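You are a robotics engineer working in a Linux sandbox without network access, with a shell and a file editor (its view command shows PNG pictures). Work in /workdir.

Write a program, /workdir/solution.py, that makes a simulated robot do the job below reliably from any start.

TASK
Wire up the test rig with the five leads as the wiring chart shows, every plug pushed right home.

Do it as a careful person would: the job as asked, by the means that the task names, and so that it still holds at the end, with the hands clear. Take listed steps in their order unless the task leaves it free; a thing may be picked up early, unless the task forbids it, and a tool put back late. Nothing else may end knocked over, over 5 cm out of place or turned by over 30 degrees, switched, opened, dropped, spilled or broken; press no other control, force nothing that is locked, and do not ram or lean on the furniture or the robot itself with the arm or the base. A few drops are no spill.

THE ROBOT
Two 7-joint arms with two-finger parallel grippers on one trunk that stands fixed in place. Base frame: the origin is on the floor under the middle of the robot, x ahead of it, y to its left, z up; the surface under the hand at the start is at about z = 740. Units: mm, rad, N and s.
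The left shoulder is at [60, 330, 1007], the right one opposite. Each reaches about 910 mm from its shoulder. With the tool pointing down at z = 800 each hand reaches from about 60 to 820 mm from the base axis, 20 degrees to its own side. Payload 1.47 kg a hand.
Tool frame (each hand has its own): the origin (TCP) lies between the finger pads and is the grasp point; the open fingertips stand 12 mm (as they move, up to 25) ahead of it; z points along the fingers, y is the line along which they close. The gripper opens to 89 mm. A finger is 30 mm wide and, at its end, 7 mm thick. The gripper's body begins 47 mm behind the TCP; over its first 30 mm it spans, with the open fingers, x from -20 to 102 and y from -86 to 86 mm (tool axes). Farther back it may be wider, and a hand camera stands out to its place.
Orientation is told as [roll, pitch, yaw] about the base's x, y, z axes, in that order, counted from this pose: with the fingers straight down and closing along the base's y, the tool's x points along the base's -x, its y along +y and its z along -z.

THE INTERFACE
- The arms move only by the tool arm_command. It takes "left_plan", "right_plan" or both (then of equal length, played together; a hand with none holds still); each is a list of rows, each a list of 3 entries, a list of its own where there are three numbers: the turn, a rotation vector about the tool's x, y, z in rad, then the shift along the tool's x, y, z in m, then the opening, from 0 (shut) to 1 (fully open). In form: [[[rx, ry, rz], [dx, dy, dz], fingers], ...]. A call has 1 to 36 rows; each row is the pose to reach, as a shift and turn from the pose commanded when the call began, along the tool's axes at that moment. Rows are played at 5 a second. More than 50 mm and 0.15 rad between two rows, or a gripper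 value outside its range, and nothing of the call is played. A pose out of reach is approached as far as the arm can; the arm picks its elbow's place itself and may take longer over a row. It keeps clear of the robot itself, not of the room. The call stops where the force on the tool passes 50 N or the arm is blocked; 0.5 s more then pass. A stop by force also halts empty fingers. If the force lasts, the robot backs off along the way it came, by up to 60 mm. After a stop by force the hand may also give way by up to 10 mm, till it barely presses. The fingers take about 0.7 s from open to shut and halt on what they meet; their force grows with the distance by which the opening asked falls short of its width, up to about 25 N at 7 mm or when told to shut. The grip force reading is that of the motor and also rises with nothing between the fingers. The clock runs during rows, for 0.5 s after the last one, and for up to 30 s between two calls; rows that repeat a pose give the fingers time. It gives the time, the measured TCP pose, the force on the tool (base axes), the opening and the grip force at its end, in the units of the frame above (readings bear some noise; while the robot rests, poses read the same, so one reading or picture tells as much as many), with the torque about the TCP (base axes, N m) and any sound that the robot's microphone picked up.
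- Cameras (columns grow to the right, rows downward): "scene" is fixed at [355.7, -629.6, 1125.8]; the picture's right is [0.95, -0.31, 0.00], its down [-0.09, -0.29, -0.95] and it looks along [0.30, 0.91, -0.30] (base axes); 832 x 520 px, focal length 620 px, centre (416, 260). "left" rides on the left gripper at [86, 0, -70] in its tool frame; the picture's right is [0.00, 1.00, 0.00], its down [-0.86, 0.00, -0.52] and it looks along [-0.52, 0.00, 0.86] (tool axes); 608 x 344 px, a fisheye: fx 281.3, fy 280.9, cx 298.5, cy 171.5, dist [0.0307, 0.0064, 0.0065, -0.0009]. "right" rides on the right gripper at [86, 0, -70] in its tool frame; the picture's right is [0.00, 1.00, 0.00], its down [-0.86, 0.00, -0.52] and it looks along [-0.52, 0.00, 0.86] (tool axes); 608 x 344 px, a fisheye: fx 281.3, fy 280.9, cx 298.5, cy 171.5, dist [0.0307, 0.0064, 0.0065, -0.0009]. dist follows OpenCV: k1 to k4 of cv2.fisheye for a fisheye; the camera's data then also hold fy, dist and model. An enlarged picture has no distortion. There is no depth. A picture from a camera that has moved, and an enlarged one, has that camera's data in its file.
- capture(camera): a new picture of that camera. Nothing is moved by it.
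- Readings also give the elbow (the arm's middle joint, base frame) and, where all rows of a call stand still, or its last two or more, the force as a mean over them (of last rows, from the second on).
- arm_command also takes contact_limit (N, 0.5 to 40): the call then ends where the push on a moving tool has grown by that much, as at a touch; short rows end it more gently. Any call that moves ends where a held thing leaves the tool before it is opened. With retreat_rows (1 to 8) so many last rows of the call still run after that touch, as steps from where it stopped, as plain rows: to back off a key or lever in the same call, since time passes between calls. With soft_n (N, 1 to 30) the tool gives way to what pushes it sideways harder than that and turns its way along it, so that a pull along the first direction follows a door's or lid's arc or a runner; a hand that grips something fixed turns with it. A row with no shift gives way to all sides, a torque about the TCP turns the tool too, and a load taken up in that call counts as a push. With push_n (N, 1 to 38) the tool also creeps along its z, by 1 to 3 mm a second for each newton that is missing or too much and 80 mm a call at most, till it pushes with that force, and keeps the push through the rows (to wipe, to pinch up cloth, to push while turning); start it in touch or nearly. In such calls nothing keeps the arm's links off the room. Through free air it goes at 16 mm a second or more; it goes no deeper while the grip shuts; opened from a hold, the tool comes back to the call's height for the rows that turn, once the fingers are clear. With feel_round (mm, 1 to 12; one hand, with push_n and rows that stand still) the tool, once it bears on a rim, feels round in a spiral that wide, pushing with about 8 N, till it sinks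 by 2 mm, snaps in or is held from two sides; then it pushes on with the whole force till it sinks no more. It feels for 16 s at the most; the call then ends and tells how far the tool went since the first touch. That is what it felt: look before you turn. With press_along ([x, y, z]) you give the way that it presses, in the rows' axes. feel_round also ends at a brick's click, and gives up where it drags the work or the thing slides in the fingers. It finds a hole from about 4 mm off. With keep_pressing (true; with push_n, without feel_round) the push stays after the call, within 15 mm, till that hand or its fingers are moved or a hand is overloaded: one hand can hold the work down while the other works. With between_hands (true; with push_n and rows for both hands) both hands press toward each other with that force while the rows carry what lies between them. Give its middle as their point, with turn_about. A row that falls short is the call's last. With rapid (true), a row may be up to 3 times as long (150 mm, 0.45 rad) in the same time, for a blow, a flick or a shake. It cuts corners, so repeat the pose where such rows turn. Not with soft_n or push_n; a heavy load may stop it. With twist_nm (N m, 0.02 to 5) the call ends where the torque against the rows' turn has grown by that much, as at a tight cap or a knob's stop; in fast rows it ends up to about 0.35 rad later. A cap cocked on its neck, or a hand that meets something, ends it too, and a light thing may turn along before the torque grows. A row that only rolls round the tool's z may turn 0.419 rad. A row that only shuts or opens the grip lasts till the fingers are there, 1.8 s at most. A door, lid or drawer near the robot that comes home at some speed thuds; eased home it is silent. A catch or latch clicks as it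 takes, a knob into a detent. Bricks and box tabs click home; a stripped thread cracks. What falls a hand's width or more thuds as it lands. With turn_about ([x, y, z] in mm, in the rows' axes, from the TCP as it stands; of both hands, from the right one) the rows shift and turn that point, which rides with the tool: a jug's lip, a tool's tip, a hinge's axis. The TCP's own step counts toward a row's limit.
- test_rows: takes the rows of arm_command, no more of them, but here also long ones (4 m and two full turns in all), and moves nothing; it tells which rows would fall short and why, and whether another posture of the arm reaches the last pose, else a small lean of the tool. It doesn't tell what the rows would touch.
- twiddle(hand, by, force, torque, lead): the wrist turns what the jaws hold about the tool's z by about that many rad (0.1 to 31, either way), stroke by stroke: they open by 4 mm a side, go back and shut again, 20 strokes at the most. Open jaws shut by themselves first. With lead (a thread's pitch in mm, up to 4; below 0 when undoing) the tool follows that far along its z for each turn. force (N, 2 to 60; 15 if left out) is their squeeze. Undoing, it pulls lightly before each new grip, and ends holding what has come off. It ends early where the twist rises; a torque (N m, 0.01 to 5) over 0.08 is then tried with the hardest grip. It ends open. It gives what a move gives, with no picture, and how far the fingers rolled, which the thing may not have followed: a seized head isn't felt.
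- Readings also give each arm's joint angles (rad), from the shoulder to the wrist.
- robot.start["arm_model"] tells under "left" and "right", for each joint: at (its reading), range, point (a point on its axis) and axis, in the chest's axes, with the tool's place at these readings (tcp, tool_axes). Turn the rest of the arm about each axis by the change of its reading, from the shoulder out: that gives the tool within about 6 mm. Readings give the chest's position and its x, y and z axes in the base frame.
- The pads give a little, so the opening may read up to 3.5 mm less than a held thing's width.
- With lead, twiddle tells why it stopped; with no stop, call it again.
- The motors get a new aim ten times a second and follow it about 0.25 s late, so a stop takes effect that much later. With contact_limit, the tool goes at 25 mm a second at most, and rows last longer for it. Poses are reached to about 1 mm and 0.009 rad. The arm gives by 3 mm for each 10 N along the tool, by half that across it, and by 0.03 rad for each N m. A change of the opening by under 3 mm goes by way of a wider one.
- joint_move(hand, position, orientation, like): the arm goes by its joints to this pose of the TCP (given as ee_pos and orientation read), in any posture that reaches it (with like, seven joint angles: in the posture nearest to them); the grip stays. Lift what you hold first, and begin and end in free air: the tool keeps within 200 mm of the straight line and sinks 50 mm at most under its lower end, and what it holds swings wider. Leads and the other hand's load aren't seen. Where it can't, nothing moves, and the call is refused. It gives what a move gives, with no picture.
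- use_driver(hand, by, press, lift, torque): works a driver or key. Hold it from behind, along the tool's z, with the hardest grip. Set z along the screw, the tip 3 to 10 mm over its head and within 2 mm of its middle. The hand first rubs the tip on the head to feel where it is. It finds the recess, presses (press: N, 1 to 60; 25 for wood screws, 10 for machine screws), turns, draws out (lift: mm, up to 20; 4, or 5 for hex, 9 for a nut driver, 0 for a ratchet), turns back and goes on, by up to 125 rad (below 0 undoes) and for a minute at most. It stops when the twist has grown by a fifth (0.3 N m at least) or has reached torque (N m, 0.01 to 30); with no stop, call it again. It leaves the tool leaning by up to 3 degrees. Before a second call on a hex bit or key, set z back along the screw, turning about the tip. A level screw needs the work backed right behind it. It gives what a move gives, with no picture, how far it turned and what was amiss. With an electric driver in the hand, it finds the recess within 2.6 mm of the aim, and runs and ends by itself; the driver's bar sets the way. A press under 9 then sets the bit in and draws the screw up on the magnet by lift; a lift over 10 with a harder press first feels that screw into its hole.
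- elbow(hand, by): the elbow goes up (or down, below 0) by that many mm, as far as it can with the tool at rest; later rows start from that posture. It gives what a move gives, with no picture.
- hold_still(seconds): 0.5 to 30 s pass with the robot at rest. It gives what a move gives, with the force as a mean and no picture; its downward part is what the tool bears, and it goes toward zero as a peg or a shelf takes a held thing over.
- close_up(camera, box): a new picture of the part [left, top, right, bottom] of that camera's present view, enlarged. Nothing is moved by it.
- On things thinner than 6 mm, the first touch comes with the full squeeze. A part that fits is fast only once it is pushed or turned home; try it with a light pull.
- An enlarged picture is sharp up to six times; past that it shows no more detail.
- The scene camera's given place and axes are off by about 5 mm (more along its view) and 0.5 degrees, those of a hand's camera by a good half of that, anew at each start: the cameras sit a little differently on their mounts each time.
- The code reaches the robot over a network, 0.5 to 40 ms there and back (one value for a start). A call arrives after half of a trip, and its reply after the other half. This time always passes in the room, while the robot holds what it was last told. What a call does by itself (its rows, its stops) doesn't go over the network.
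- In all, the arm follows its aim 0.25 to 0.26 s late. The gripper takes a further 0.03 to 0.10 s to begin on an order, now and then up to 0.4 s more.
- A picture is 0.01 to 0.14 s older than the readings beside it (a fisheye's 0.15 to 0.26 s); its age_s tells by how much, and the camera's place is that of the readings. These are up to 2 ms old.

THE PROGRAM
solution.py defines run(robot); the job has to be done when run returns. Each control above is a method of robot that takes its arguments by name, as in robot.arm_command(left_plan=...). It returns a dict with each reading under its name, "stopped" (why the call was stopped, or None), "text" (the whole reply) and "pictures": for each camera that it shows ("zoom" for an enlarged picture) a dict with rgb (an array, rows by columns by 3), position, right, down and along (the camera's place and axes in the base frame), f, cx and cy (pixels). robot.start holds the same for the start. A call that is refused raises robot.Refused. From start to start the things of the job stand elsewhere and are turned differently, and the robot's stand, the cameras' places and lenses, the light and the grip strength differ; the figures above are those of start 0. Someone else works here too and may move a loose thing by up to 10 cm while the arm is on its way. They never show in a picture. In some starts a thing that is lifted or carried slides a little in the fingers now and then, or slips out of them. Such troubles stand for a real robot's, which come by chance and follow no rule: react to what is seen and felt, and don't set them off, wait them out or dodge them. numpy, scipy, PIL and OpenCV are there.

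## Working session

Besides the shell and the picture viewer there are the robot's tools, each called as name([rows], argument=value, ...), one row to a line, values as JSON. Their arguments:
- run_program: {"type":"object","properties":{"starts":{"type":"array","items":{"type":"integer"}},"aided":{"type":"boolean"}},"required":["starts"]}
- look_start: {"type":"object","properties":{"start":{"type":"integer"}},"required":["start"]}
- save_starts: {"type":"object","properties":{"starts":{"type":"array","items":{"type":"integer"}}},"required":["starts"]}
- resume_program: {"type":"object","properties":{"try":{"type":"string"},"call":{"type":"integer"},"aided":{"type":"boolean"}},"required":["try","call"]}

Start 0 reads:
t: 0.0
left_ee_pos: [380.3, 263.9, 1130.0]
left_orientation: [0.0, 0.0, 0.0]
left_force: [0.3, -0.4, 0.1]
left_torque: [-0.05, 0.06, 0.03]
left_opening: 88.7
left_gripper_force: 0.1
left_joint angles: [0.672, -0.52, -0.325, 2.025, -0.159, 1.613, -2.761]
left_elbow: [-8.5, 407.0, 1286.1]
right_ee_pos: [460.1, -46.8, 1038.3]
right_orientation: [0.0, 0.0, 0.0]
right_force: [-0.5, -0.3, 0.8]
right_torque: [0.01, -0.04, 0.01]
right_opening: 88.9
right_gripper_force: 0.1
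right_joint angles: [0.487, 0.038, 0.131, 1.791, -0.005, 1.312, -2.522]
right_elbow: [110.3, -296.3, 1300.4]
chest position: [0.0, 0.0, 1007.1]
chest axes: [[1.0, -0.0002, 0.0], [0.0002, 1.0, 0.0], [0.0, 0.0, 1.0]]
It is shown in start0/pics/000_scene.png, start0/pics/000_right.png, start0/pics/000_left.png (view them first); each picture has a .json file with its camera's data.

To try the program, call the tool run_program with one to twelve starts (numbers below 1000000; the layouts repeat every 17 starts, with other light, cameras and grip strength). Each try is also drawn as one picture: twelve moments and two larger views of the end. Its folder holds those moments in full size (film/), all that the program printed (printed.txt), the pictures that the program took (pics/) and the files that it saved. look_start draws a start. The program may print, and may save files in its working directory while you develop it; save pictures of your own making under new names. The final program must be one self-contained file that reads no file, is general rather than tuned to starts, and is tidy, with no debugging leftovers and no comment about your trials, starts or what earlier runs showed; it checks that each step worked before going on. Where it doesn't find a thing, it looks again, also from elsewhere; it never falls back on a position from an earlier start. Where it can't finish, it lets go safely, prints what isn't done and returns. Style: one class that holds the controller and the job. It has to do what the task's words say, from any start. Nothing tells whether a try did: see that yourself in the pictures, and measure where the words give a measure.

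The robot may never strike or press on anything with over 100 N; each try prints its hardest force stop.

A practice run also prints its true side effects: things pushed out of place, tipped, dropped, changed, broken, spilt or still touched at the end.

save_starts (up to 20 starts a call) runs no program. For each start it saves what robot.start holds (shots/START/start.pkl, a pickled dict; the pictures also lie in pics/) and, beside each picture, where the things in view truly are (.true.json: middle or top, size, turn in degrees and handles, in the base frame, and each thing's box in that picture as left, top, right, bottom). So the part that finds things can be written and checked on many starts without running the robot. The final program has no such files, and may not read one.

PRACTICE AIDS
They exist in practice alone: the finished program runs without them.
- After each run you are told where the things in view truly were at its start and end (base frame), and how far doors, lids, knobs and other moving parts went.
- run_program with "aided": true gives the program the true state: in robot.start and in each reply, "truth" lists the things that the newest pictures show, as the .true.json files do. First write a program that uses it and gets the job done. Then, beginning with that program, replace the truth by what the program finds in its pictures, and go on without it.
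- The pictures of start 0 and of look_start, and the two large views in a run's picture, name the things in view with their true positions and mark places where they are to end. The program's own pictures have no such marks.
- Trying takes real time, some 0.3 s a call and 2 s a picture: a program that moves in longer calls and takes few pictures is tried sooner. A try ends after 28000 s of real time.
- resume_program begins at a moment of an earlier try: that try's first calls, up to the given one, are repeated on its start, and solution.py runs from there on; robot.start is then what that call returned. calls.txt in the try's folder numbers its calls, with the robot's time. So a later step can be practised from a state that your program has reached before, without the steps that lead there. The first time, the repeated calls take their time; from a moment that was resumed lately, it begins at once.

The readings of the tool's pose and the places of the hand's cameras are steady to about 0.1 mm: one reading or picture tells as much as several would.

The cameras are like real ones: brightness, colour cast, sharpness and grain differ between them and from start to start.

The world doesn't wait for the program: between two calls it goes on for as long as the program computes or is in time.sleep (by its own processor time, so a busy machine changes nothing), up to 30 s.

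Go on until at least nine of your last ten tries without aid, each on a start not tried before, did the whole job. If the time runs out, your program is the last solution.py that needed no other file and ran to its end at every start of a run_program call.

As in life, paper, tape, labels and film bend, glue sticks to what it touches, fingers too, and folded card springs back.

```bash
cd /workdir; ls -laR . | head -50; cat start0/pics/*.json; nproc; free -g; python3 -c "import cv2, scipy, numpy; print(cv2.__version__, scipy.__version__, numpy.__version__)"
```

```text
.:
total 16
drwxr-xr-x  4 agent agent 4096 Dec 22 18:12 .
drwxr-xr-x 22 root  root  4096 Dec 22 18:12 ..
drwxr-xr-x  2 agent agent 4096 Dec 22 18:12 pics
drwxr-xr-x  3 agent agent 4096 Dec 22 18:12 start0

./pics:
total 8
drwxr-xr-x 2 agent agent 4096 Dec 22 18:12 .
drwxr-xr-x 4 agent agent 4096 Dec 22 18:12 ..

./start0:
total 12
drwxr-xr-x 3 agent agent 4096 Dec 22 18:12 .
drwxr-xr-x 4 agent agent 4096 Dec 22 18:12 ..
drwxr-xr-x 2 agent agent 4096 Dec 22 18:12 pics

./start0/pics:
total 1132
drwxr-xr-x 2 agent agent   4096 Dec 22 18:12 .
drwxr-xr-x 3 agent agent   4096 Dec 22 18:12 ..
-rw-r--r-- 1 agent agent    265 Jan  1  1970 000_left.json
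-rw-r--r-- 1 agent agent 287197 Jan  1  1970 000_left.png
-rw-r--r-- 1 agent agent    264 Jan  1  1970 000_right.json
-rw-r--r-- 1 agent agent 287367 Jan  1  1970 000_right.png
-rw-r--r-- 1 agent agent    197 Jan  1  1970 000_scene.json
-rw-r--r-- 1 agent agent 556521 Jan  1  1970 000_scene.png
{"position": [293.9, 264.9, 1199.5], "right": [0.0009, 1.0, 0.001], "down": [0.8553, -0.0013, 0.518], "along": [0.518, 0.0004, -0.8553], "f": 281.3, "cx": 298.5, "cy": 171.5, "fy": 280.9, "dist": [0.0307, 0.0064, 0.0065, -0.0009], "model": "fisheye", "age_s": 0.19}{"position": [374.1, -47.0, 1107.1], "right": [0.0009, 1.0, 0.0005], "down": [0.8554, -0.001, 0.518], "along": [0.518, -0.0, -0.8554], "f": 281.3, "cx": 298.5, "cy": 171.5, "fy": 280.9, "dist": [0.0307, 0.0064, 0.0065, -0.0009], "model": "fisheye", "age_s": 0.245}{"position": [355.7, -629.6, 1125.8], "right": [0.9503, -0.3114, 0.0], "down": [-0.0947, -0.2889, -0.9527], "along": [0.2966, 0.9053, -0.3041], "f": 619.9, "cx": 416.0, "cy": 260.0, "age_s": 0.027}2
               total        used        free      shared  buff/cache   available
Mem:               3           0           3           0           0           3
Swap:              0           0           0
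4.12.0 1.16.1 2.3.5
```

View /workdir/start0/pics/000_scene.png

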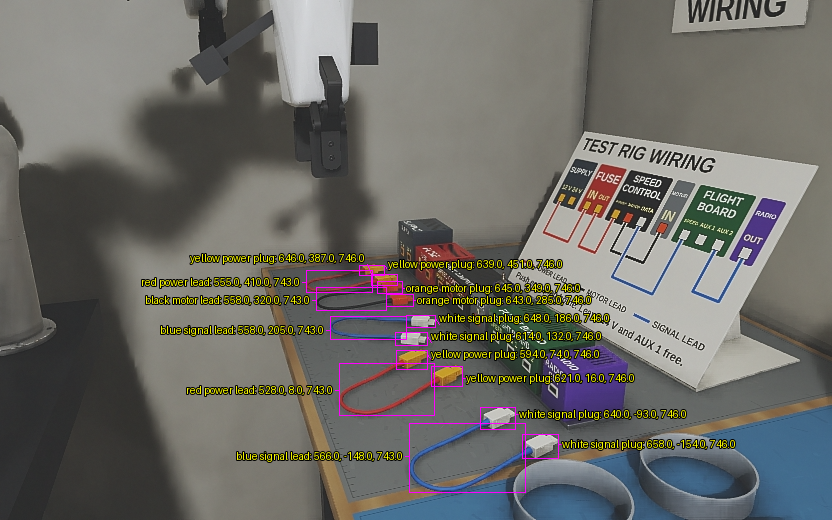

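View /workdir/start0/pics/000_right.png

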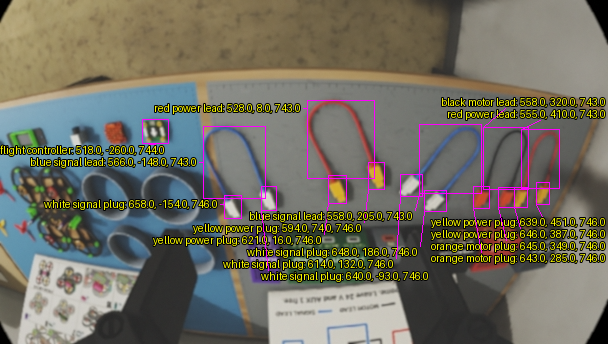

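View /workdir/start0/pics/000_left.png

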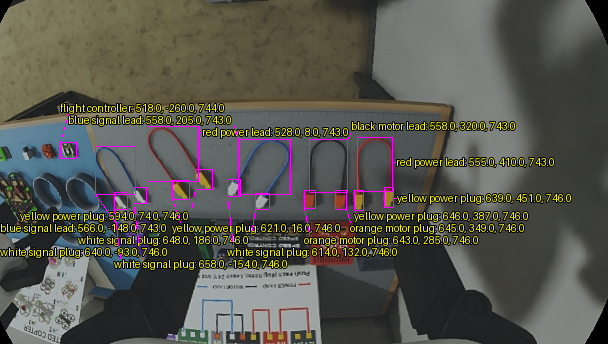

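save_starts(starts=[0,1,2,3,4,5,6,7,8,9,10,11,12,13,14,15,16])

```text
shots/0: start.pkl, pics/000_scene.true.json, pics/000_right.true.json, pics/000_left.true.json
shots/1: start.pkl, pics/000_scene.true.json, pics/000_right.true.json, pics/000_left.true.json
shots/2: start.pkl, pics/000_scene.true.json, pics/000_right.true.json, pics/000_left.true.json
shots/3: start.pkl, pics/000_scene.true.json, pics/000_right.true.json, pics/000_left.true.json
shots/4: start.pkl, pics/000_scene.true.json, pics/000_right.true.json, pics/000_left.true.json
shots/5: start.pkl, pics/000_scene.true.json, pics/000_right.true.json, pics/000_left.true.json
shots/6: start.pkl, pics/000_scene.true.json, pics/000_right.true.json, pics/000_left.true.json
shots/7: start.pkl, pics/000_scene.true.json, pics/000_right.true.json, pics/000_left.true.json
shots/8: start.pkl, pics/000_scene.true.json, pics/000_right.true.json, pics/000_left.true.json
shots/9: start.pkl, pics/000_scene.true.json, pics/000_right.true.json, pics/000_left.true.json
shots/10: start.pkl, pics/000_scene.true.json, pics/000_right.true.json, pics/000_left.true.json
shots/11: start.pkl, pics/000_scene.true.json, pics/000_right.true.json, pics/000_left.true.json
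shots/12: start.pkl, pics/000_scene.true.json, pics/000_right.true.json, pics/000_left.true.json
shots/13: start.pkl, pics/000_scene.true.json, pics/000_right.true.json, pics/000_left.true.json
shots/14: start.pkl, pics/000_scene.true.json, pics/000_right.true.json, pics/000_left.true.json
shots/15: start.pkl, pics/000_scene.true.json, pics/000_right.true.json, pics/000_left.true.json
shots/16: start.pkl, pics/000_scene.true.json, pics/000_right.true.json, pics/000_left.true.json
```

look_start(start=1)

```text
t: 0.0
left_ee_pos: [414.5, 336.8, 1101.5]
left_orientation: [0.0, 0.0, 0.001]
left_force: [0.2, -1.0, -0.1]
left_torque: [0.0, 0.04, 0.05]
left_opening: 88.9
left_gripper_force: 0.0
left_joint angles: [-1.772, -1.18, 0.82, 1.958, 0.852, 2.026, 2.224]
left_elbow: [149.6, 84.7, 1150.9]
right_ee_pos: [460.1, -49.5, 1117.7]
right_orientation: [0.0, -0.002, 0.0]
right_force: [-0.1, -0.3, 0.0]
right_torque: [-0.03, 0.0, 0.01]
right_opening: 88.7
right_gripper_force: 0.0
right_joint angles: [0.517, 0.054, 0.099, 1.546, -0.005, 1.541, -2.525]
right_elbow: [117.8, -292.0, 1296.6]
chest position: [-0.1, -0.1, 1007.0]
chest axes: [[1.0, 0.0, 0.0], [0.0, 1.0, 0.0], [0.0, 0.0, 1.0]]
pictures: runs/002_start1/pics/000_scene.png, runs/002_start1/pics/000_right.png, runs/002_start1/pics/000_left.png
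```

```bash
cd /workdir; ls shots/0 shots/0/pics; cat shots/0/pics/000_scene.true.json; echo; cat shots/0/pics/000_left.true.json; echo; python3 -c "
import pickle
d=pickle.load(open('shots/0/start.pkl','rb'))
for k,v in d.items():
    if k=='pictures':
        for c,p in v.items(): print(c,{kk:(vv if kk!='rgb' else vv.shape) for kk,vv in p.items()})
    else: print(k,repr(v))
"
```

```text
shots/0:
pics
start.pkl

shots/0/pics:
000_left.json
000_left.png
000_left.true.json
000_right.json
000_right.png
000_right.true.json
000_scene.json
000_scene.png
000_scene.true.json
{"time_s": 0.0, "things": [{"name": "red power lead", "centre": [555.0, 410.0, 743.0], "corners": [[620.0, 385.0, 746.0], [613.0, 448.0, 746.0], [515.0, 430.0, 742.0], [516.0, 385.0, 742.0]], "top_z": 746.0, "box": [306, 270, 372, 292]}, {"name": "yellow power plug", "centre": [639.0, 451.0, 746.0], "size": [17.0, 13.0, 39.0], "yaw": -84.0, "tilt": 90, "foot_top_z": [740.0, 753.0], "box": [359, 265, 384, 275]}, {"name": "yellow power plug", "centre": [646.0, 387.0, 746.0], "size": [17.0, 13.0, 39.0], "yaw": -84.0, "tilt": 90, "foot_top_z": [740.0, 753.0], "box": [371, 274, 397, 285]}, {"name": "red power lead", "centre": [528.0, 8.0, 743.0], "corners": [[597.0, 5.0, 746.0], [570.0, 63.0, 746.0], [483.0, 14.0, 742.0], [499.0, -29.0, 742.0]], "top_z": 746.0, "box": [339, 363, 434, 415]}, {"name": "yellow power plug", "centre": [594.0, 74.0, 746.0], "size": [17.0, 13.0, 39.0], "yaw": -65.0, "tilt": 90, "foot_top_z": [740.0, 753.0], "box": [396, 350, 427, 369]}, {"name": "yellow power plug", "centre": [621.0, 16.0, 746.0], "size": [17.0, 13.0, 39.0], "yaw": -65.0, "tilt": 90, "foot_top_z": [740.0, 753.0], "box": [431, 366, 462, 386]}, {"name": "black motor lead", "centre": [558.0, 320.0, 743.0], "corners":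 [[621.0, 350.0, 746.0], [521.0, 345.0, 742.0], [516.0, 300.0, 742.0], [619.0, 286.0, 746.0]], "top_z": 746.0, "box": [316, 287, 386, 310]}, {"name": "orange motor plug", "centre": [645.0, 349.0, 746.0], "size": [20.0, 12.0, 35.0], "yaw": -92.0, "tilt": 90, "foot_top_z": [740.0, 752.0], "box": [377, 281, 402, 293]}, {"name": "orange motor plug", "centre": [643.0, 285.0, 746.0], "size": [20.0, 12.0, 35.0], "yaw": -92.0, "tilt": 90, "foot_top_z": [740.0, 752.0], "box": [386, 294, 413, 306]}, {"name": "blue signal lead", "centre": [558.0, 205.0, 743.0], "corners": [[627.0, 199.0, 746.0], [538.0, 245.0, 742.0], [511.0, 209.0, 742.0], [593.0, 145.0, 746.0]], "top_z": 746.0, "box": [330, 316, 406, 339]}, {"name": "white signal plug", "centre": [648.0, 186.0, 746.0], "size": [16.0, 12.0, 35.0], "yaw": -122.0, "tilt": 90, "foot_top_z": [740.0, 752.0], "box": [406, 315, 435, 327]}, {"name": "white signal plug", "centre": [614.0, 132.0, 746.0], "size": [16.0, 12.0, 35.0], "yaw": -122.0, "tilt": 90, "foot_top_z": [740.0, 752.0], "box": [395, 332, 427, 345]}, {"name": "blue signal lead", "centre": [566.0, -148.0, 743.0], "corners": [[634.0, -161.0, 746.0], [616.0, -100.0, 746.0], [521.0, -140.0, 742.0], [537.0, -182.0, 742.0]], "top_z": 746.0, "box": [409, 423, 525, 492]}, {"name": "white signal plug", "centre": [640.0, -93.0, 746.0], "size": [16.0, 12.0, 35.0], "yaw": -73.0, "tilt": 90, "foot_top_z": [740.0, 752.0], "box": [480, 407, 515, 429]}, {"name": "white signal plug", "centre": [658.0, -154.0, 746.0], "size": [16.0, 12.0, 35.0], "yaw": -73.0, "tilt": 90, "foot_top_z": [740.0, 752.0], "box": [522, 434, 558, 458]}, {"name": "flight controller", "centre": [518.0, -260.0, 744.0], "size": [34.0, 34.0, 9.0], "yaw": 0.0, "tilt": 0, "foot_top_z": [740.0, 749.0]}]}
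{"time_s": 0.0, "things": [{"name": "red power lead", "centre": [555.0, 410.0, 743.0], "corners": [[620.0, 385.0, 746.0], [613.0, 448.0, 746.0], [515.0, 430.0, 742.0], [516.0, 385.0, 742.0]], "top_z": 746.0, "box": [357, 137, 392, 191]}, {"name": "yellow power plug", "centre": [639.0, 451.0, 746.0], "size": [17.0, 13.0, 39.0], "yaw": -84.0, "tilt": 90, "foot_top_z": [740.0, 753.0], "box": [384, 187, 393, 207]}, {"name": "yellow power plug", "centre": [646.0, 387.0, 746.0], "size": [17.0, 13.0, 39.0], "yaw": -84.0, "tilt": 90, "foot_top_z": [740.0, 753.0], "box": [354, 190, 363, 210]}, {"name": "red power lead", "centre": [528.0, 8.0, 743.0], "corners": [[597.0, 5.0, 746.0], [570.0, 63.0, 746.0], [483.0, 14.0, 742.0], [499.0, -29.0, 742.0]], "top_z": 746.0, "box": [147, 126, 198, 181]}, {"name": "yellow power plug", "centre": [594.0, 74.0, 746.0], "size": [17.0, 13.0, 39.0], "yaw": -65.0, "tilt": 90, "foot_top_z": [740.0, 753.0], "box": [195, 169, 212, 189]}, {"name": "yellow power plug", "centre": [621.0, 16.0, 746.0], "size": [17.0, 13.0, 39.0], "yaw": -65.0, "tilt": 90, "foot_top_z": [740.0, 753.0], "box": [172, 180, 189, 199]}, {"name": "black motor lead", "centre": [558.0, 320.0, 743.0], "corners": [[621.0, 350.0, 746.0], [521.0, 345.0, 742.0], [516.0, 300.0, 742.0], [619.0, 286.0, 746.0]], "top_z": 746.0, "box": [309, 139, 347, 192]}, {"name": "orange motor plug", "centre": [645.0, 349.0, 746.0], "size": [20.0, 12.0, 35.0], "yaw": -92.0, "tilt": 90, "foot_top_z": [740.0, 752.0], "box": [335, 190, 346, 209]}, {"name": "orange motor plug", "centre": [643.0, 285.0, 746.0], "size": [20.0, 12.0, 35.0], "yaw": -92.0, "tilt": 90, "foot_top_z": [740.0, 752.0], "box": [304, 190, 315, 208]}, {"name": "blue signal lead", "centre": [558.0, 205.0, 743.0], "corners": [[627.0, 199.0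, 746.0], [538.0, 245.0, 742.0], [511.0, 209.0, 742.0], [593.0, 145.0, 746.0]], "top_z": 746.0, "box": [238, 139, 290, 194]}, {"name": "white signal plug", "centre": [648.0, 186.0, 746.0], "size": [16.0, 12.0, 35.0], "yaw": -122.0, "tilt": 90, "foot_top_z": [740.0, 752.0], "box": [255, 193, 269, 209]}, {"name": "white signal plug", "centre": [614.0, 132.0, 746.0], "size": [16.0, 12.0, 35.0], "yaw": -122.0, "tilt": 90, "foot_top_z": [740.0, 752.0], "box": [227, 179, 240, 196]}, {"name": "blue signal lead", "centre": [566.0, -148.0, 743.0], "corners": [[634.0, -161.0, 746.0], [616.0, -100.0, 746.0], [521.0, -140.0, 742.0], [537.0, -182.0, 742.0]], "top_z": 746.0, "box": [95, 146, 135, 194]}, {"name": "white signal plug", "centre": [640.0, -93.0, 746.0], "size": [16.0, 12.0, 35.0], "yaw": -73.0, "tilt": 90, "foot_top_z": [740.0, 752.0], "box": [133, 187, 146, 203]}, {"name": "white signal plug", "centre": [658.0, -154.0, 746.0], "size": [16.0, 12.0, 35.0], "yaw": -73.0, "tilt": 90, "foot_top_z": [740.0, 752.0], "box": [114, 192, 127, 209]}, {"name": "flight controller", "centre": [518.0, -260.0, 744.0], "size": [34.0, 34.0, 9.0], "yaw": 0.0, "tilt": 0, "foot_top_z": [740.0, 749.0], "box": [60, 142, 76, 158]}]}
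stopped None
text 't: 0.0\nleft_ee_pos: [380.3, 263.9, 1130.0]\nleft_orientation: [0.0, 0.0, 0.0]\nleft_force: [0.3, -0.4, 0.1]\nleft_torque: [-0.05, 0.06, 0.03]\nleft_opening: 88.7\nleft_gripper_force: 0.1\nleft_joint angles: [0.672, -0.52, -0.325, 2.025, -0.159, 1.613, -2.761]\nleft_elbow: [-8.5, 407.0, 1286.1]\nright_ee_pos: [460.1, -46.8, 1038.3]\nright_orientation: [0.0, 0.0, 0.0]\nright_force: [-0.5, -0.3, 0.8]\nright_torque: [0.01, -0.04, 0.01]\nright_opening: 88.9\nright_gripper_force: 0.1\nright_joint angles: [0.487, 0.038, 0.131, 1.791, -0.005, 1.312, -2.522]\nright_elbow: [110.3, -296.3, 1300.4]\nchest position: [0.0, 0.0, 1007.1]\nchest axes: [[1.0, -0.0002, 0.0], [0.0002, 1.0, 0.0], [0.0, 0.0, 1.0]]'
t 0.0
left_ee_pos [380.3, 263.9, 1130.0]
left_orientation [0.0, 0.0, 0.0]
left_force [0.3, -0.4, 0.1]
left_torque [-0.05, 0.06, 0.03]
left_opening 88.7
left_gripper_force 0.1
left_joint angles [0.672, -0.52, -0.325, 2.025, -0.159, 1.613, -2.761]
left_elbow [-8.5, 407.0, 1286.1]
right_ee_pos [460.1, -46.8, 1038.3]
right_orientation [0.0, 0.0, 0.0]
right_force [-0.5, -0.3, 0.8]
right_torque [0.01, -0.04, 0.01]
right_opening 88.9
right_gripper_force 0.1
right_joint angles [0.487, 0.038, 0.131, 1.791, -0.005, 1.312, -2.522]
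right_elbow [110.3, -296.3, 1300.4]
chest position [0.0, 0.0, 1007.1]
chest axes [[1.0, -0.0002, 0.0], [0.0002, 1.0, 0.0], [0.0, 0.0, 1.0]]
scene {'position': array([ 355.7, -629.6, 1125.8]), 'right': array([ 0.9503, -0.3114,  0.    ]), 'down': array([-0.0947, -0.2889, -0.9527]), 'along': array([ 0.2966,  0.9053, -0.3041]), 'f': 619.9, 'cx': 416.0, 'cy': 260.0, 'age_s': 0.027, 'rgb': (520, 832, 3)}
right {'position': array([ 374.1,  -47. , 1107.1]), 'right': array([9.e-04, 1.e+00, 5.e-04]), 'down': array([ 0.8554, -0.001 ,  0.518 ]), 'along': array([ 0.518 , -0.    , -0.8554]), 'f': 281.3, 'cx': 298.5, 'cy': 171.5, 'fy': 280.9, 'dist': array([ 0.0307,  0.0064,  0.0065, -0.0009]), 'model': 'fisheye', 'age_s': 0.245, 'rgb': (344, 608, 3)}
left {'position': array([ 293.9,  264.9, 1199.5]), 'right': array([9.e-04, 1.e+00, 1.e-03]), 'down': array([ 0.8553, -0.0013,  0.518 ]), 'along': array([ 5.180e-01,  4.000e-04, -8.553e-01]), 'f': 281.3, 'cx': 298.5, 'cy': 171.5, 'fy': 280.9, 'dist': array([ 0.0307,  0.0064,  0.0065, -0.0009]), 'model': 'fisheye', 'age_s': 0.19, 'rgb': (344, 608, 3)}
arm_model {'left': {'at': [0.67213, -0.51924, -0.32481, 2.02493, -0.15917, 1.61251, -2.76059], 'range': [[-3.05433, 3.05433], [-2.02458, 2.05949], [-3.05433, 3.05433], [-0.05236, 3.15905], [-3.05433, 3.05433], [-1.65806, 3.10669], [-3.05433, 3.05433]], 'point': [[60.0, 330.0, 0.0], [60.0, 330.0, 0.0], [-53.8, 420.5, 254.4], [-9.5, 406.7, 279.1], [309.7, 292.0, 369.8], [309.7, 292.0, 369.8], [380.3, 263.8, 272.8]], 'axis': [[0.0, 0.0, -1.0], [0.6227, 0.7825, 0.0], [0.3883, -0.309, -0.8682], [0.3734, 0.9141, -0.1583], [-0.9274, 0.3717, -0.0417], [0.372, 0.9282, 0.0], [0.0, 0.0, 1.0]], 'slides': [False, False, False, False, False, False, False], 'tcp': [380.3, 263.8, 123.0], 'tool_axes': [[-1.0,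 0.0002, 0.0], [0.0002, 1.0, 0.0], [0.0, 0.0, -1.0]]}, 'right': {'at': [0.48712, 0.03875, 0.1316, 1.79106, -0.00524, 1.31196, -2.52148], 'range': [[-3.05433, 3.05433], [-2.02458, 2.05949], [-3.05433, 3.05433], [-0.05236, 3.15905], [-3.05433, 3.05433], [-1.65806, 3.10669], [-3.05433, 3.05433]], 'point': [[60.0, -330.0, 0.0], [60.0, -330.0, 0.0], [70.0, -324.7, 292.8], [112.8, -294.3, 290.8], [398.6, -90.7, 278.1], [398.6, -90.7, 278.1], [460.5, -46.5, 181.1]], 'axis': [[0.0, 0.0, 1.0], [-0.4682, 0.8836, 0.0], [0.0342, 0.0181, 0.9993], [-0.5799, 0.8147, 0.0051], [0.7868, 0.5617, -0.2558], [-0.581, 0.8139, 0.0], [0.0001, 0.0, -1.0]], 'slides': [False, False, False, False, False, False, False], 'tcp': [460.5, -46.5, 31.3], 'tool_axes': [[-1.0, 0.0002, -0.0001], [0.0002, 1.0, 0.0], [0.0001, 0.0, -1.0]]}}
```

View /workdir/runs/002_start1/pics/000_scene.png

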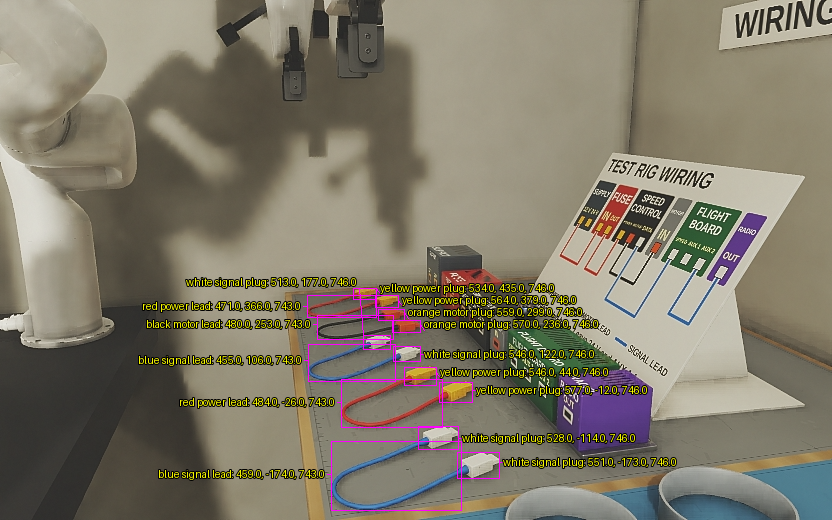

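```bash
cd /workdir; mkdir -p tmp; cat > mont.py <<'E'
import pickle, numpy as np, cv2
ims=[]
for s in range(17):
    d=pickle.load(open(f'shots/{s}/start.pkl','rb'))
    im=d['pictures']['scene']['rgb'][100:,230:].copy()
    cv2.putText(im,str(s),(5,25),0,0.8,(255,255,0),2)
    ims.append(im)
    print(s,d['left_ee_pos'],d['right_ee_pos'],d['pictures']['scene']['position'],d['left_joint angles'],d['right_joint angles'], d['chest position'])
ims.append(ims[0]*0)
for k in range(3):
    m=np.vstack([np.hstack(ims[k*6+i*3:k*6+i*3+3]) for i in range(2)])
    cv2.imwrite(f'tmp/m{k}.png',m[:,:,::-1])
E
python3 mont.py
```

```text
0 [380.3, 263.9, 1130.0] [460.1, -46.8, 1038.3] [ 355.7 -629.6 1125.8] [0.672, -0.52, -0.325, 2.025, -0.159, 1.613, -2.761] [0.487, 0.038, 0.131, 1.791, -0.005, 1.312, -2.522] [0.0, 0.0, 1007.1]
1 [414.5, 336.8, 1101.5] [460.1, -49.5, 1117.7] [ 361.1 -692.8 1066. ] [-1.772, -1.18, 0.82, 1.958, 0.852, 2.026, 2.224] [0.517, 0.054, 0.099, 1.546, -0.005, 1.541, -2.525] [-0.1, -0.1, 1007.0]
2 [377.4, 268.0, 1108.9] [388.7, -48.7, 1101.7] [ 318.1 -650.6 1079.9] [0.309, -0.513, -0.084, 2.112, -0.042, 1.543, -2.904] [0.63, -0.15, 0.072, 1.819, 0.01, 1.473, -2.443] [0.2, -0.1, 1006.9]
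3 [397.3, 369.2, 1076.6] [388.2, -51.2, 1113.1] [ 159.  -557.7 1082.2] [-0.717, -0.538, 0.449, 2.168, 0.225, 1.47, 2.793] [0.637, -0.15, 0.061, 1.785, 0.009, 1.506, -2.445] [-0.1, 0.0, 1007.0]
4 [389.5, 250.5, 1051.7] [385.6, -67.3, 1118.5] [ 137.8 -633.7 1060.6] [0.454, -0.487, -0.171, 2.25, -0.082, 1.374, -2.822] [0.635, -0.188, 0.038, 1.808, 0.007, 1.522, -2.47] [0.1, 0.0, 1007.0]
5 [402.6, 363.8, 1040.2] [462.5, -16.8, 1077.3] [ 110.1 -486.5 1279.3] [-0.59, -0.504, 0.391, 2.265, 0.19, 1.353, 2.857] [0.45, 0.113, 0.229, 1.592, -0.026, 1.44, -2.461] [0.0, 0.2, 1007.0]
6 [407.8, 413.8, 1111.2] [538.7, -56.7, 1039.6] [  39.5 -612.  1091.1] [-0.684, -0.424, 0.34, 2.012, 0.138, 1.532, 2.765] [0.07, 0.286, 0.538, 1.513, -0.148, 1.382, -2.525] [0.1, 0.0, 1007.1]
7 [364.0, 285.8, 1105.3] [386.4, -64.2, 1085.3] [ 176.1 -661.9 1100. ] [-0.834, -0.768, 0.606, 2.135, 0.408, 1.669, 2.812] [0.654, -0.195, 0.026, 1.911, 0.005, 1.426, -2.463] [-0.1, 0.0, 1007.0]
8 [431.3, 315.0, 1055.9] [514.7, -62.8, 1027.1] [ 358.7 -562.1 1395.4] [-0.986, -0.574, 0.787, 2.129, 0.398, 1.45, 2.805] [0.11, 0.185, 0.468, 1.663, -0.086, 1.314, -2.55] [-0.2, 0.0, 1007.1]
9 [426.2, 388.6, 1023.6] [384.9, -72.3, 1075.1] [ 370.4 -608.3 1251.7] [-0.859, -0.449, 0.585, 2.232, 0.251, 1.299, 2.752] [0.714, -0.218, -0.038, 1.962, -0.009, 1.398, -2.463] [0.0, -0.1, 1007.0]
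10 [383.5, 394.1, 1126.7] [388.9, -46.4, 1071.1] [ 174.2 -538.4 1131.5] [-0.977, -0.586, 0.525, 2.023, 0.281, 1.639, 2.634] [0.634, -0.154, 0.072, 1.908, 0.01, 1.386, -2.44] [-0.0, 0.2, 1007.1]
11 [424.3, 407.1, 1054.2] [462.3, -21.0, 1056.4] [ 188.9 -580.8 1114.3] [-1.044, -0.485, 0.665, 2.142, 0.297, 1.401, 2.653] [0.436, 0.098, 0.232, 1.67, -0.023, 1.375, -2.47] [0.1, -0.1, 1007.0]
12 [340.3, 389.3, 1129.9] [462.7, -5.5, 1060.7] [  86.1 -522.8 1236.8] [-0.871, -0.698, 0.4, 2.108, 0.255, 1.688, 2.615] [0.471, 0.134, 0.227, 1.613, -0.031, 1.398, -2.44] [-0.1, 0.0, 1007.1]
13 [393.3, 361.0, 1099.8] [456.7, -74.8, 1044.9] [ 233.8  132.6 1752.8] [-1.115, -0.693, 0.679, 2.091, 0.415, 1.62, 2.602] [0.501, -0.026, 0.07, 1.847, 0.002, 1.321, -2.571] [-0.2, 0.0, 1007.3]
14 [453.3, 420.2, 1110.4] [461.8, -28.4, 1120.8] [ 138.4 -590.6 1181. ] [-1.306, -0.415, 0.846, 1.873, 0.307, 1.553, 2.632] [0.424, 0.11, 0.239, 1.471, -0.026, 1.564, -2.478] [0.1, 0.0, 1007.2]
15 [383.6, 374.0, 1086.2] [462.5, 17.1, 1036.5] [ 129.2 -562.8 1142.7] [-0.969, -0.653, 0.578, 2.161, 0.339, 1.552, 2.642] [0.569, 0.183, 0.161, 1.62, -0.03, 1.342, -2.409] [-0.0, -0.1, 1007.0]
16 [463.1, 339.1, 1093.8] [453.1, -93.0, 1040.0] [  38.6 -527.6 1239.1] [-1.08, -0.424, 0.838, 1.93, 0.312, 1.506, 2.831] [0.447, -0.068, 0.091, 1.906, 0.007, 1.304, -2.604] [-0.1, -0.0, 1007.1]
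```

View /workdir/tmp/m0.png

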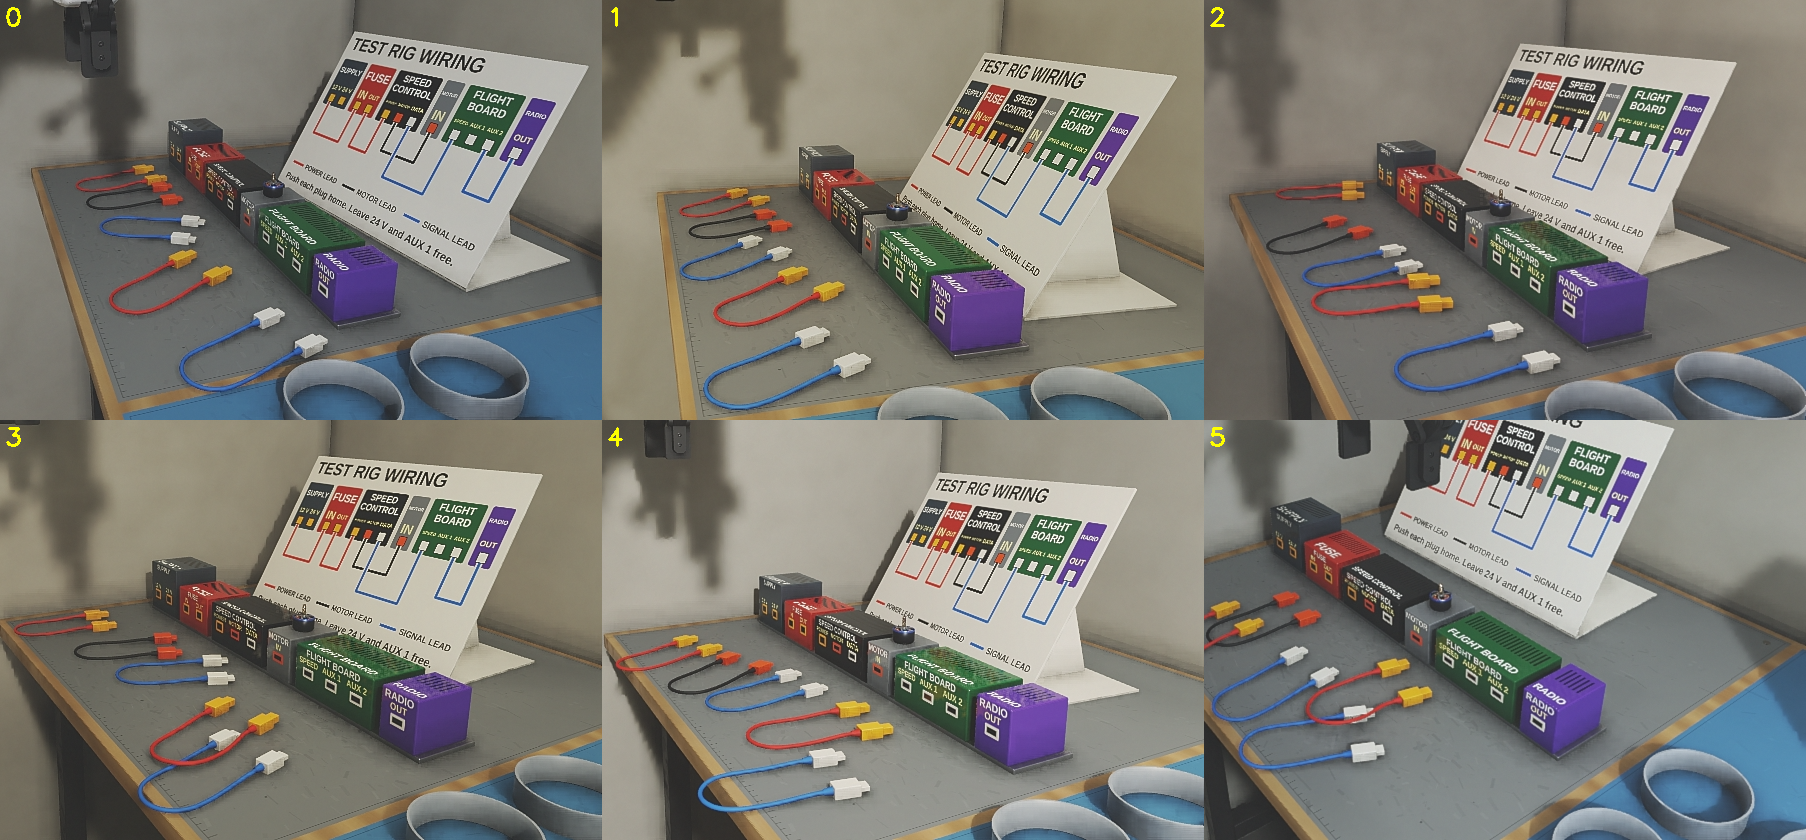

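View /workdir/tmp/m1.png

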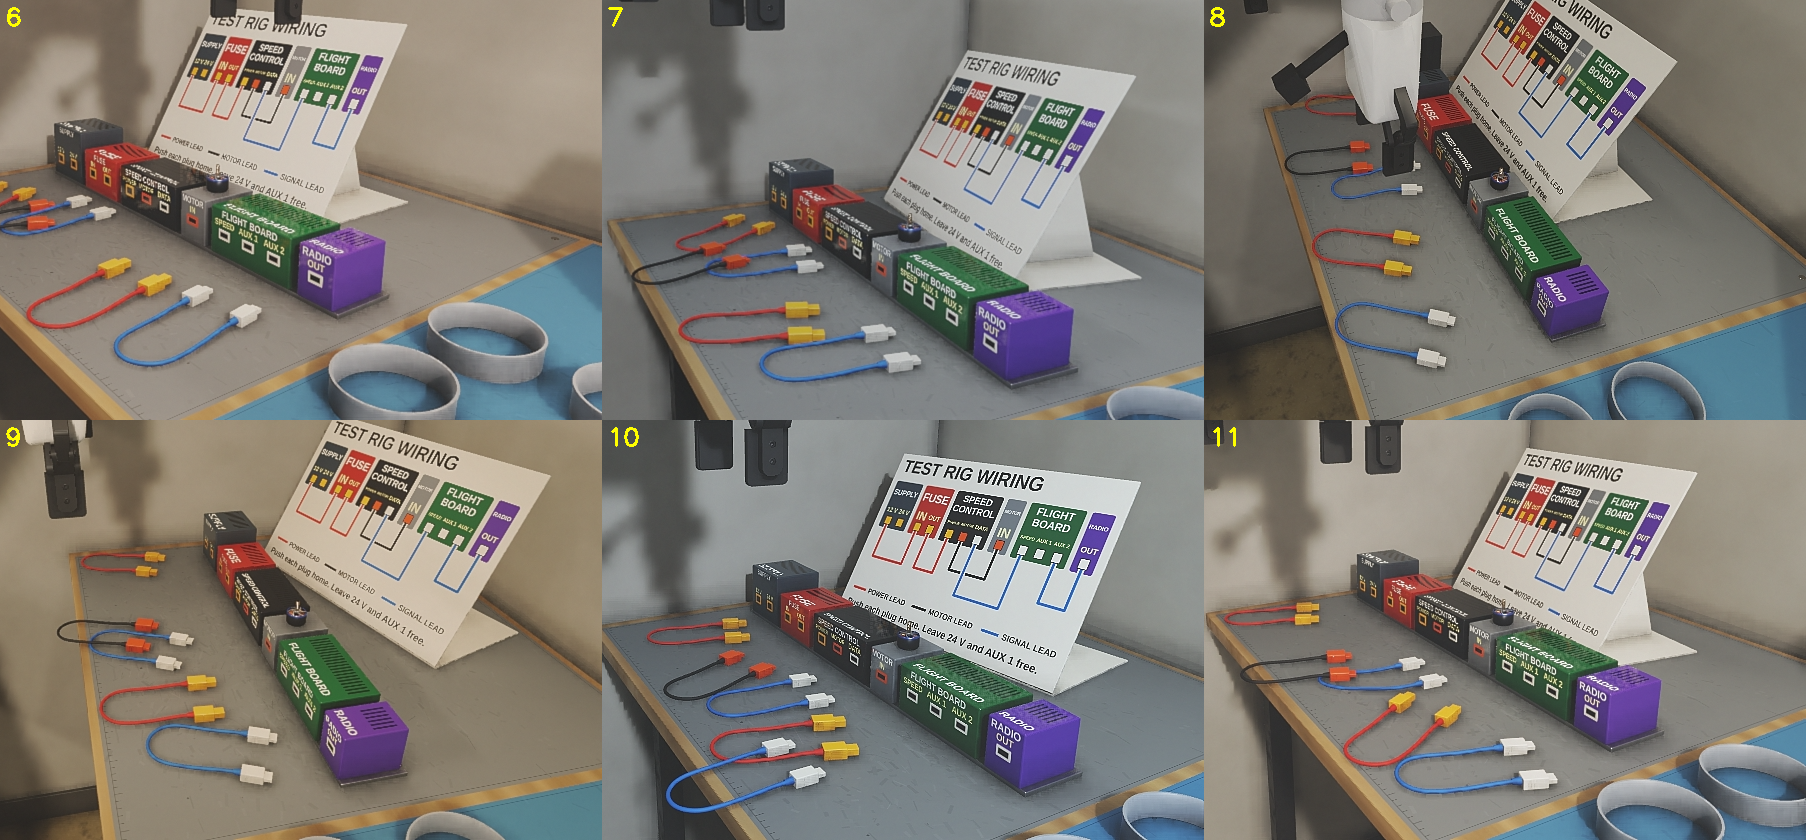

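View /workdir/tmp/m2.png

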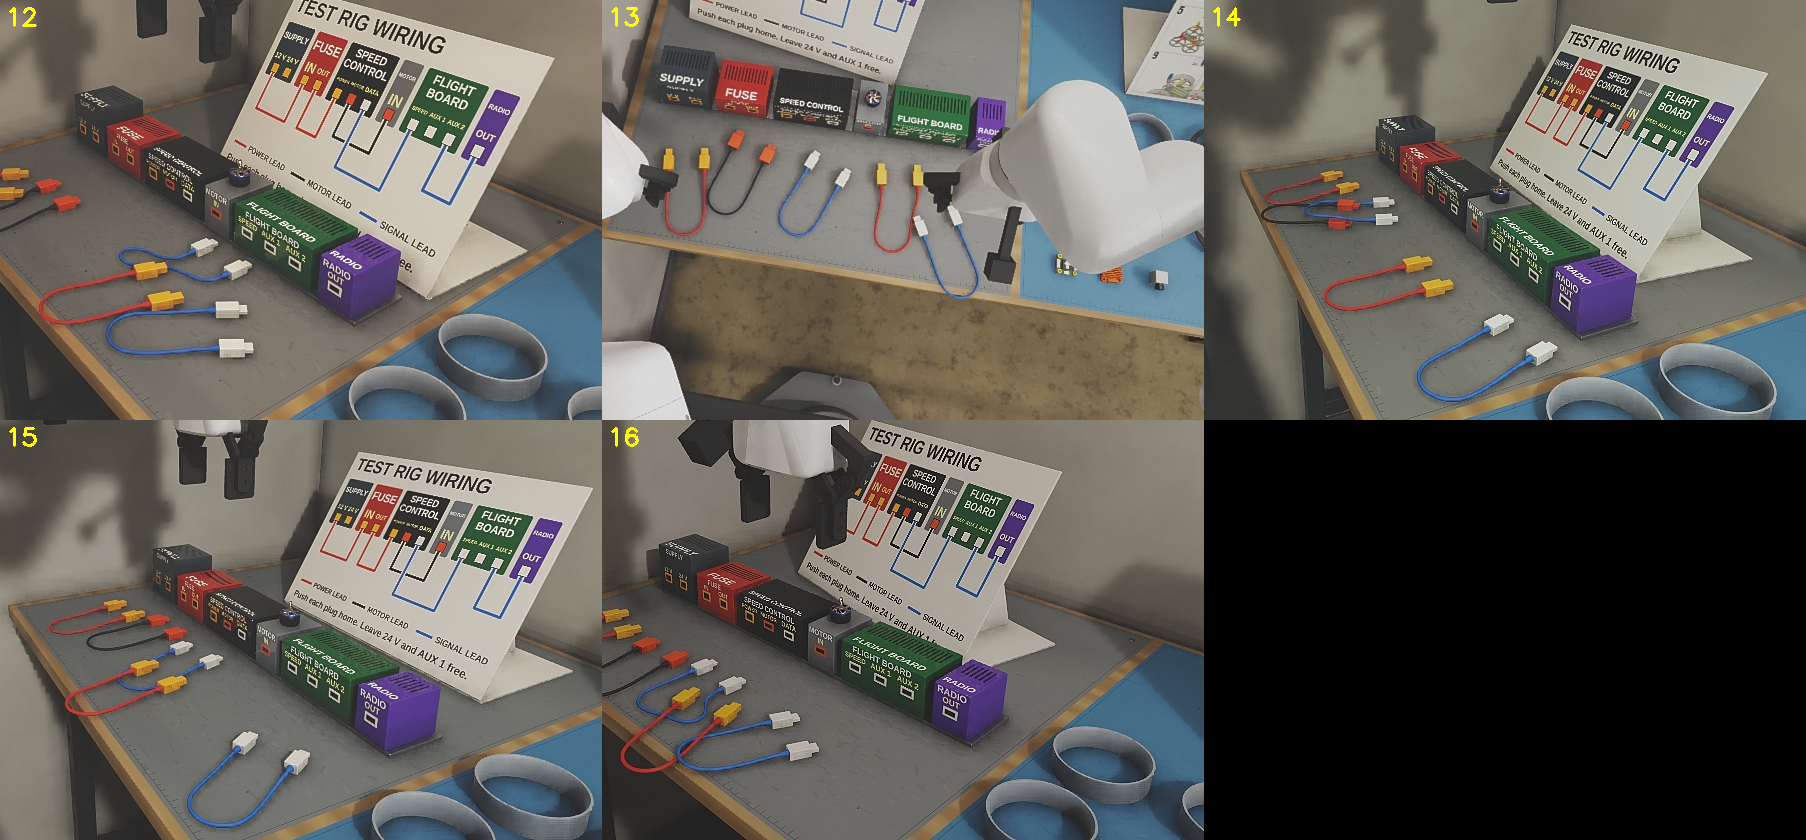

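```bash
cd /workdir; python3 - <<'E'
import json
for s in range(17):
    seen={}
    for c in ['scene','left','right']:
        for t in json.load(open(f'shots/{s}/pics/000_{c}.true.json'))['things']:
            seen[(t['name'],tuple(t.get('centre',t.get('top',[0]))))]=t
    print(s,' | '.join(f"{t['name'][:1]} {t['centre'][0]:.0f},{t['centre'][1]:.0f},{t['centre'][2]:.0f} y{t['yaw']+90:.0f} t{t['tilt']}" for t in seen.values() if 'plug' in t['name']))
    print('    ',[ (t['name'],t.get('centre')) for t in seen.values() if 'plug' not in t['name'] and 'lead' not in t['name']])
E
```

```text
0 y 639,451,746 y6 t90 | y 646,387,746 y6 t90 | y 594,74,746 y25 t90 | y 621,16,746 y25 t90 | o 645,349,746 y-2 t90 | o 643,285,746 y-2 t90 | w 648,186,746 y-32 t90 | w 614,132,746 y-32 t90 | w 640,-93,746 y17 t90 | w 658,-154,746 y17 t90
     [('flight controller', [518.0, -260.0, 744.0])]
1 y 534,435,746 y28 t90 | y 564,379,746 y28 t90 | y 546,44,746 y28 t90 | y 577,-12,746 y29 t90 | o 559,299,746 y10 t90 | o 570,236,746 y10 t90 | w 513,177,746 y30 t90 | w 546,122,746 y30 t90 | w 528,-114,746 y21 t90 | w 551,-173,746 y21 t90
     []
2 y 660,454,746 y-17 t90 | y 641,393,746 y-17 t90 | y 613,20,746 y-12 t90 | y 600,-42,746 y-13 t90 | o 574,272,746 y19 t90 | o 595,212,746 y19 t90 | w 614,127,746 y4 t90 | w 613,67,746 y7 t90 | w 644,-123,746 y1 t90 | w 645,-187,746 y1 t90
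     []
3 y 541,477,746 y-10 t90 | y 530,414,746 y-10 t90 | y 541,68,746 y19 t90 | y 561,7,746 y19 t90 | o 591,315,746 y-21 t90 | o 568,255,746 y-21 t90 | w 610,198,746 y-24 t90 | w 584,140,746 y-24 t90 | w 503,-4,746 y16 t90 | w 521,-66,746 y16 t90
     [('flight controller', [468.0, -260.0, 744.0])]
4 y 446,377,746 y17 t90 | y 465,316,746 y17 t90 | y 540,17,746 y-9 t90 | y 530,-46,746 y-9 t90 | o 477,266,746 y25 t90 | o 504,208,746 y25 t90 | w 523,159,746 y5 t90 | w 529,95,746 y5 t90 | w 450,-79,746 y-10 t90 | w 439,-142,746 y-10 t90
     [('flight controller', [418.0, -310.0, 744.0])]
5 y 456,367,746 y5 t90 | y 461,302,747 y5 t88 | y 562,105,746 y-14 t90 | y 547,43,747 y-13 t90 | o 541,339,746 y-2 t90 | o 539,275,746 y-2 t90 | w 476,206,746 y6 t90 | w 483,142,746 y6 t90 | w 474,56,746 y-27 t90 | w 446,-2,746 y-26 t90
     [('propeller duct', [530.0, -253.0, 753.0])]
6 y 435,406,746 y25 t90 | y 459,353,747 y30 t87 | y 431,45,746 y12 t90 | y 444,-17,746 y12 t90 | o 456,289,746 y-14 t90 | o 424,226,746 y-19 t88 | w 509,277,746 y2 t90 | w 512,213,746 y2 t90 | w 466,-65,746 y11 t90 | w 478,-128,746 y11 t90
     [('propeller duct', [480.0, -303.0, 753.0])]
7 y 526,398,746 y28 t90 | y 556,341,746 y28 t90 | y 488,42,746 y-20 t90 | y 466,-18,746 y-20 t90 | o 455,282,746 y13 t90 | o 469,220,746 y13 t88 | w 565,227,746 y-11 t90 | w 553,164,746 y-11 t90 | w 540,-42,746 y-8 t90 | w 531,-105,746 y-8 t90
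     [('flight controller', [418.0, -310.0, 744.0])]
8 y 662,451,746 y-29 t90 | y 632,395,746 y-29 t90 | y 587,50,746 y-31 t90 | y 554,-5,746 y-31 t90 | o 586,302,746 y-12 t90 | o 572,239,746 y-12 t90 | w 654,218,746 y-18 t90 | w 634,157,746 y-18 t90 | w 581,-106,746 y-34 t90 | w 545,-159,746 y-34 t90
     [('flight controller', [518.0, -310.0, 744.0])]
9 y 553,431,746 y-24 t90 | y 527,372,746 y-24 t90 | y 545,27,746 y-6 t90 | y 539,-37,746 y-6 t90 | o 497,189,746 y-21 t90 | o 474,134,746 y-21 t88 | w 541,137,746 y-29 t90 | w 510,81,746 y-29 t90 | w 592,-90,746 y-25 t90 | w 565,-148,746 y-25 t90
     [('flight controller', [468.0, -310.0, 744.0])]
10 y 595,438,746 y-20 t90 | y 573,378,746 y-20 t90 | y 555,78,746 y-20 t90 | y 534,18,746 y-20 t90 | o 536,311,746 y18 t90 | o 555,250,746 y18 t90 | w 588,196,746 y-10 t90 | w 577,133,746 y-10 t90 | w 479,56,746 y0 t88 | w 478,-8,746 y0 t90
     [('flight controller', [468.0, -260.0, 744.0])]
11 y 599,473,746 y-23 t90 | y 574,414,746 y-23 t90 | y 563,71,746 y28 t90 | y 592,15,746 y28 t90 | o 554,242,746 y-20 t90 | o 532,182,746 y-20 t89 | w 632,169,746 y-4 t90 | w 627,105,746 y-4 t90 | w 617,-81,746 y-21 t90 | w 594,-141,746 y-21 t90
     [('flight controller', [518.0, -260.0, 744.0])]
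12 y 459,423,746 y-32 t90 | y 425,368,746 y-32 t90 | y 481,83,746 y-18 t90 | y 460,23,746 y-18 t90 | o 483,358,746 y-3 t90 | o 480,295,746 y-3 t90 | w 567,87,746 y1 t90 | w 568,23,746 y1 t90 | w 509,-34,746 y-36 t90 | w 472,-86,746 y-35 t90
     [('propeller duct', [530.0, -253.0, 753.0])]
13 y 543,400,746 y10 t90 | y 554,337,746 y10 t90 | y 577,19,746 y7 t90 | y 585,-44,746 y7 t90 | o 601,287,746 y-17 t90 | o 583,226,746 y-17 t90 | w 584,145,746 y-22 t90 | w 560,85,746 y-22 t90 | w 495,-57,746 y26 t90 | w 523,-115,746 y27 t90
     [('flight controller', [468.0, -310.0, 744.0])]
14 y 439,437,746 y8 t90 | y 448,373,746 y8 t90 | y 451,86,746 y-1 t90 | y 450,22,746 y-1 t90 | o 426,302,746 y-30 t90 | o 394,246,746 y-30 t90 | w 483,291,746 y-17 t90 | w 464,230,746 y-17 t90 | w 482,-74,746 y14 t90 | w 497,-137,746 y14 t90
     [('propeller duct', [480.0, -253.0, 753.0])]
15 y 506,441,746 y8 t90 | y 515,378,746 y8 t90 | y 452,187,747 y10 t89 | y 464,124,746 y10 t90 | o 543,341,746 y1 t90 | o 545,277,746 y1 t90 | w 529,224,746 y15 t90 | w 545,162,746 y15 t90 | w 476,-38,746 y27 t90 | w 506,-94,746 y28 t90
     [('propeller duct', [530.0, -253.0, 753.0])]
16 y 539,399,746 y-15 t90 | y 522,337,746 y-15 t90 | y 476,123,747 y15 t89 | y 492,60,747 y16 t88 | o 520,280,746 y6 t90 | o 526,217,746 y6 t90 | w 541,172,746 y-2 t90 | w 539,108,746 y-2 t90 | w 532,2,746 y-26 t90 | w 505,-56,746 y-25 t90
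     [('flight controller', [468.0, -310.0, 744.0])]
```

```bash
cd /workdir; cat > solution.py <<'E'
import numpy as np, pickle
from scipy.spatial.transform import Rotation as Rot
R0=np.diag([-1.,1,-1])
def rot(rpy): return Rot.from_euler('xyz',rpy).as_matrix()@R0
class J:
    def __init__(s,robot):
        s.r=robot; s.last=robot.start
    def pose(s,h): return np.array(s.last[h+'_ee_pos']),rot(s.last[h+'_orientation'])
    def go(s,h,p,rpy=(0,0,0),g=1.0,**kw):
        p0,Ra=s.pose(h); Rb=rot(rpy)
        d=Ra.T@(np.array(p,float)-p0); rv=Rot.from_matrix(Ra.T@Rb).as_rotvec()
        n=int(max(1,np.ceil(np.linalg.norm(d)/40),np.ceil(np.linalg.norm(rv)/0.12)))
        rows=[[list(rv*k/n),list(d*k/n/1000),g] for k in range(1,n+1)]
        rows+=[rows[-1]]
        s.last=s.r.arm_command(**{h+'_plan':rows},**kw)
        print(s.last['text']); print(list(s.last['pictures']))
def run(robot):
    j=J(robot)
    j.go('right',[460,-200,1000])
    j.go('left',[640,380,900])
    r=robot.capture(camera='left'); print(r['text'])
    r=robot.close_up(camera='left',box=[150,100,450,270]); print(r['text']); print({k:v for k,v in r['pictures']['zoom'].items() if k!='rgb'}, r['pictures']['zoom']['rgb'].shape)
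    j.go('left',[680,380,830])
    r=robot.capture(camera='left')
    r=robot.close_up(camera='left',box=[150,130,450,300]); print({k:v for k,v in r['pictures']['zoom'].items() if k!='rgb'}, r['pictures']['zoom']['rgb'].shape)
    j.go('left',[660,250,830],g=0.3)
    r=robot.capture(camera='left')
    r=robot.close_up(camera='left',box=[150,130,450,300])
    j.go('left',[600,250,900],rpy=(0,-0.5,0),g=0.3)
    r=robot.capture(camera='left')
    r=robot.close_up(camera='left',box=[150,50,450,220])
    r=robot.close_up(camera='scene',box=[440,380,580,470]); print({k:v for k,v in r['pictures']['zoom'].items() if k!='rgb'}, r['pictures']['zoom']['rgb'].shape)
    r=robot.close_up(camera='scene',box=[480,300,640,420])
    r=robot.close_up(camera='scene',box=[500,120,830,400])
    r=robot.close_up(camera='scene',box=[380,330,480,400])
    r=robot.close_up(camera='scene',box=[350,250,450,320])
E
```

```text
(no output)
```

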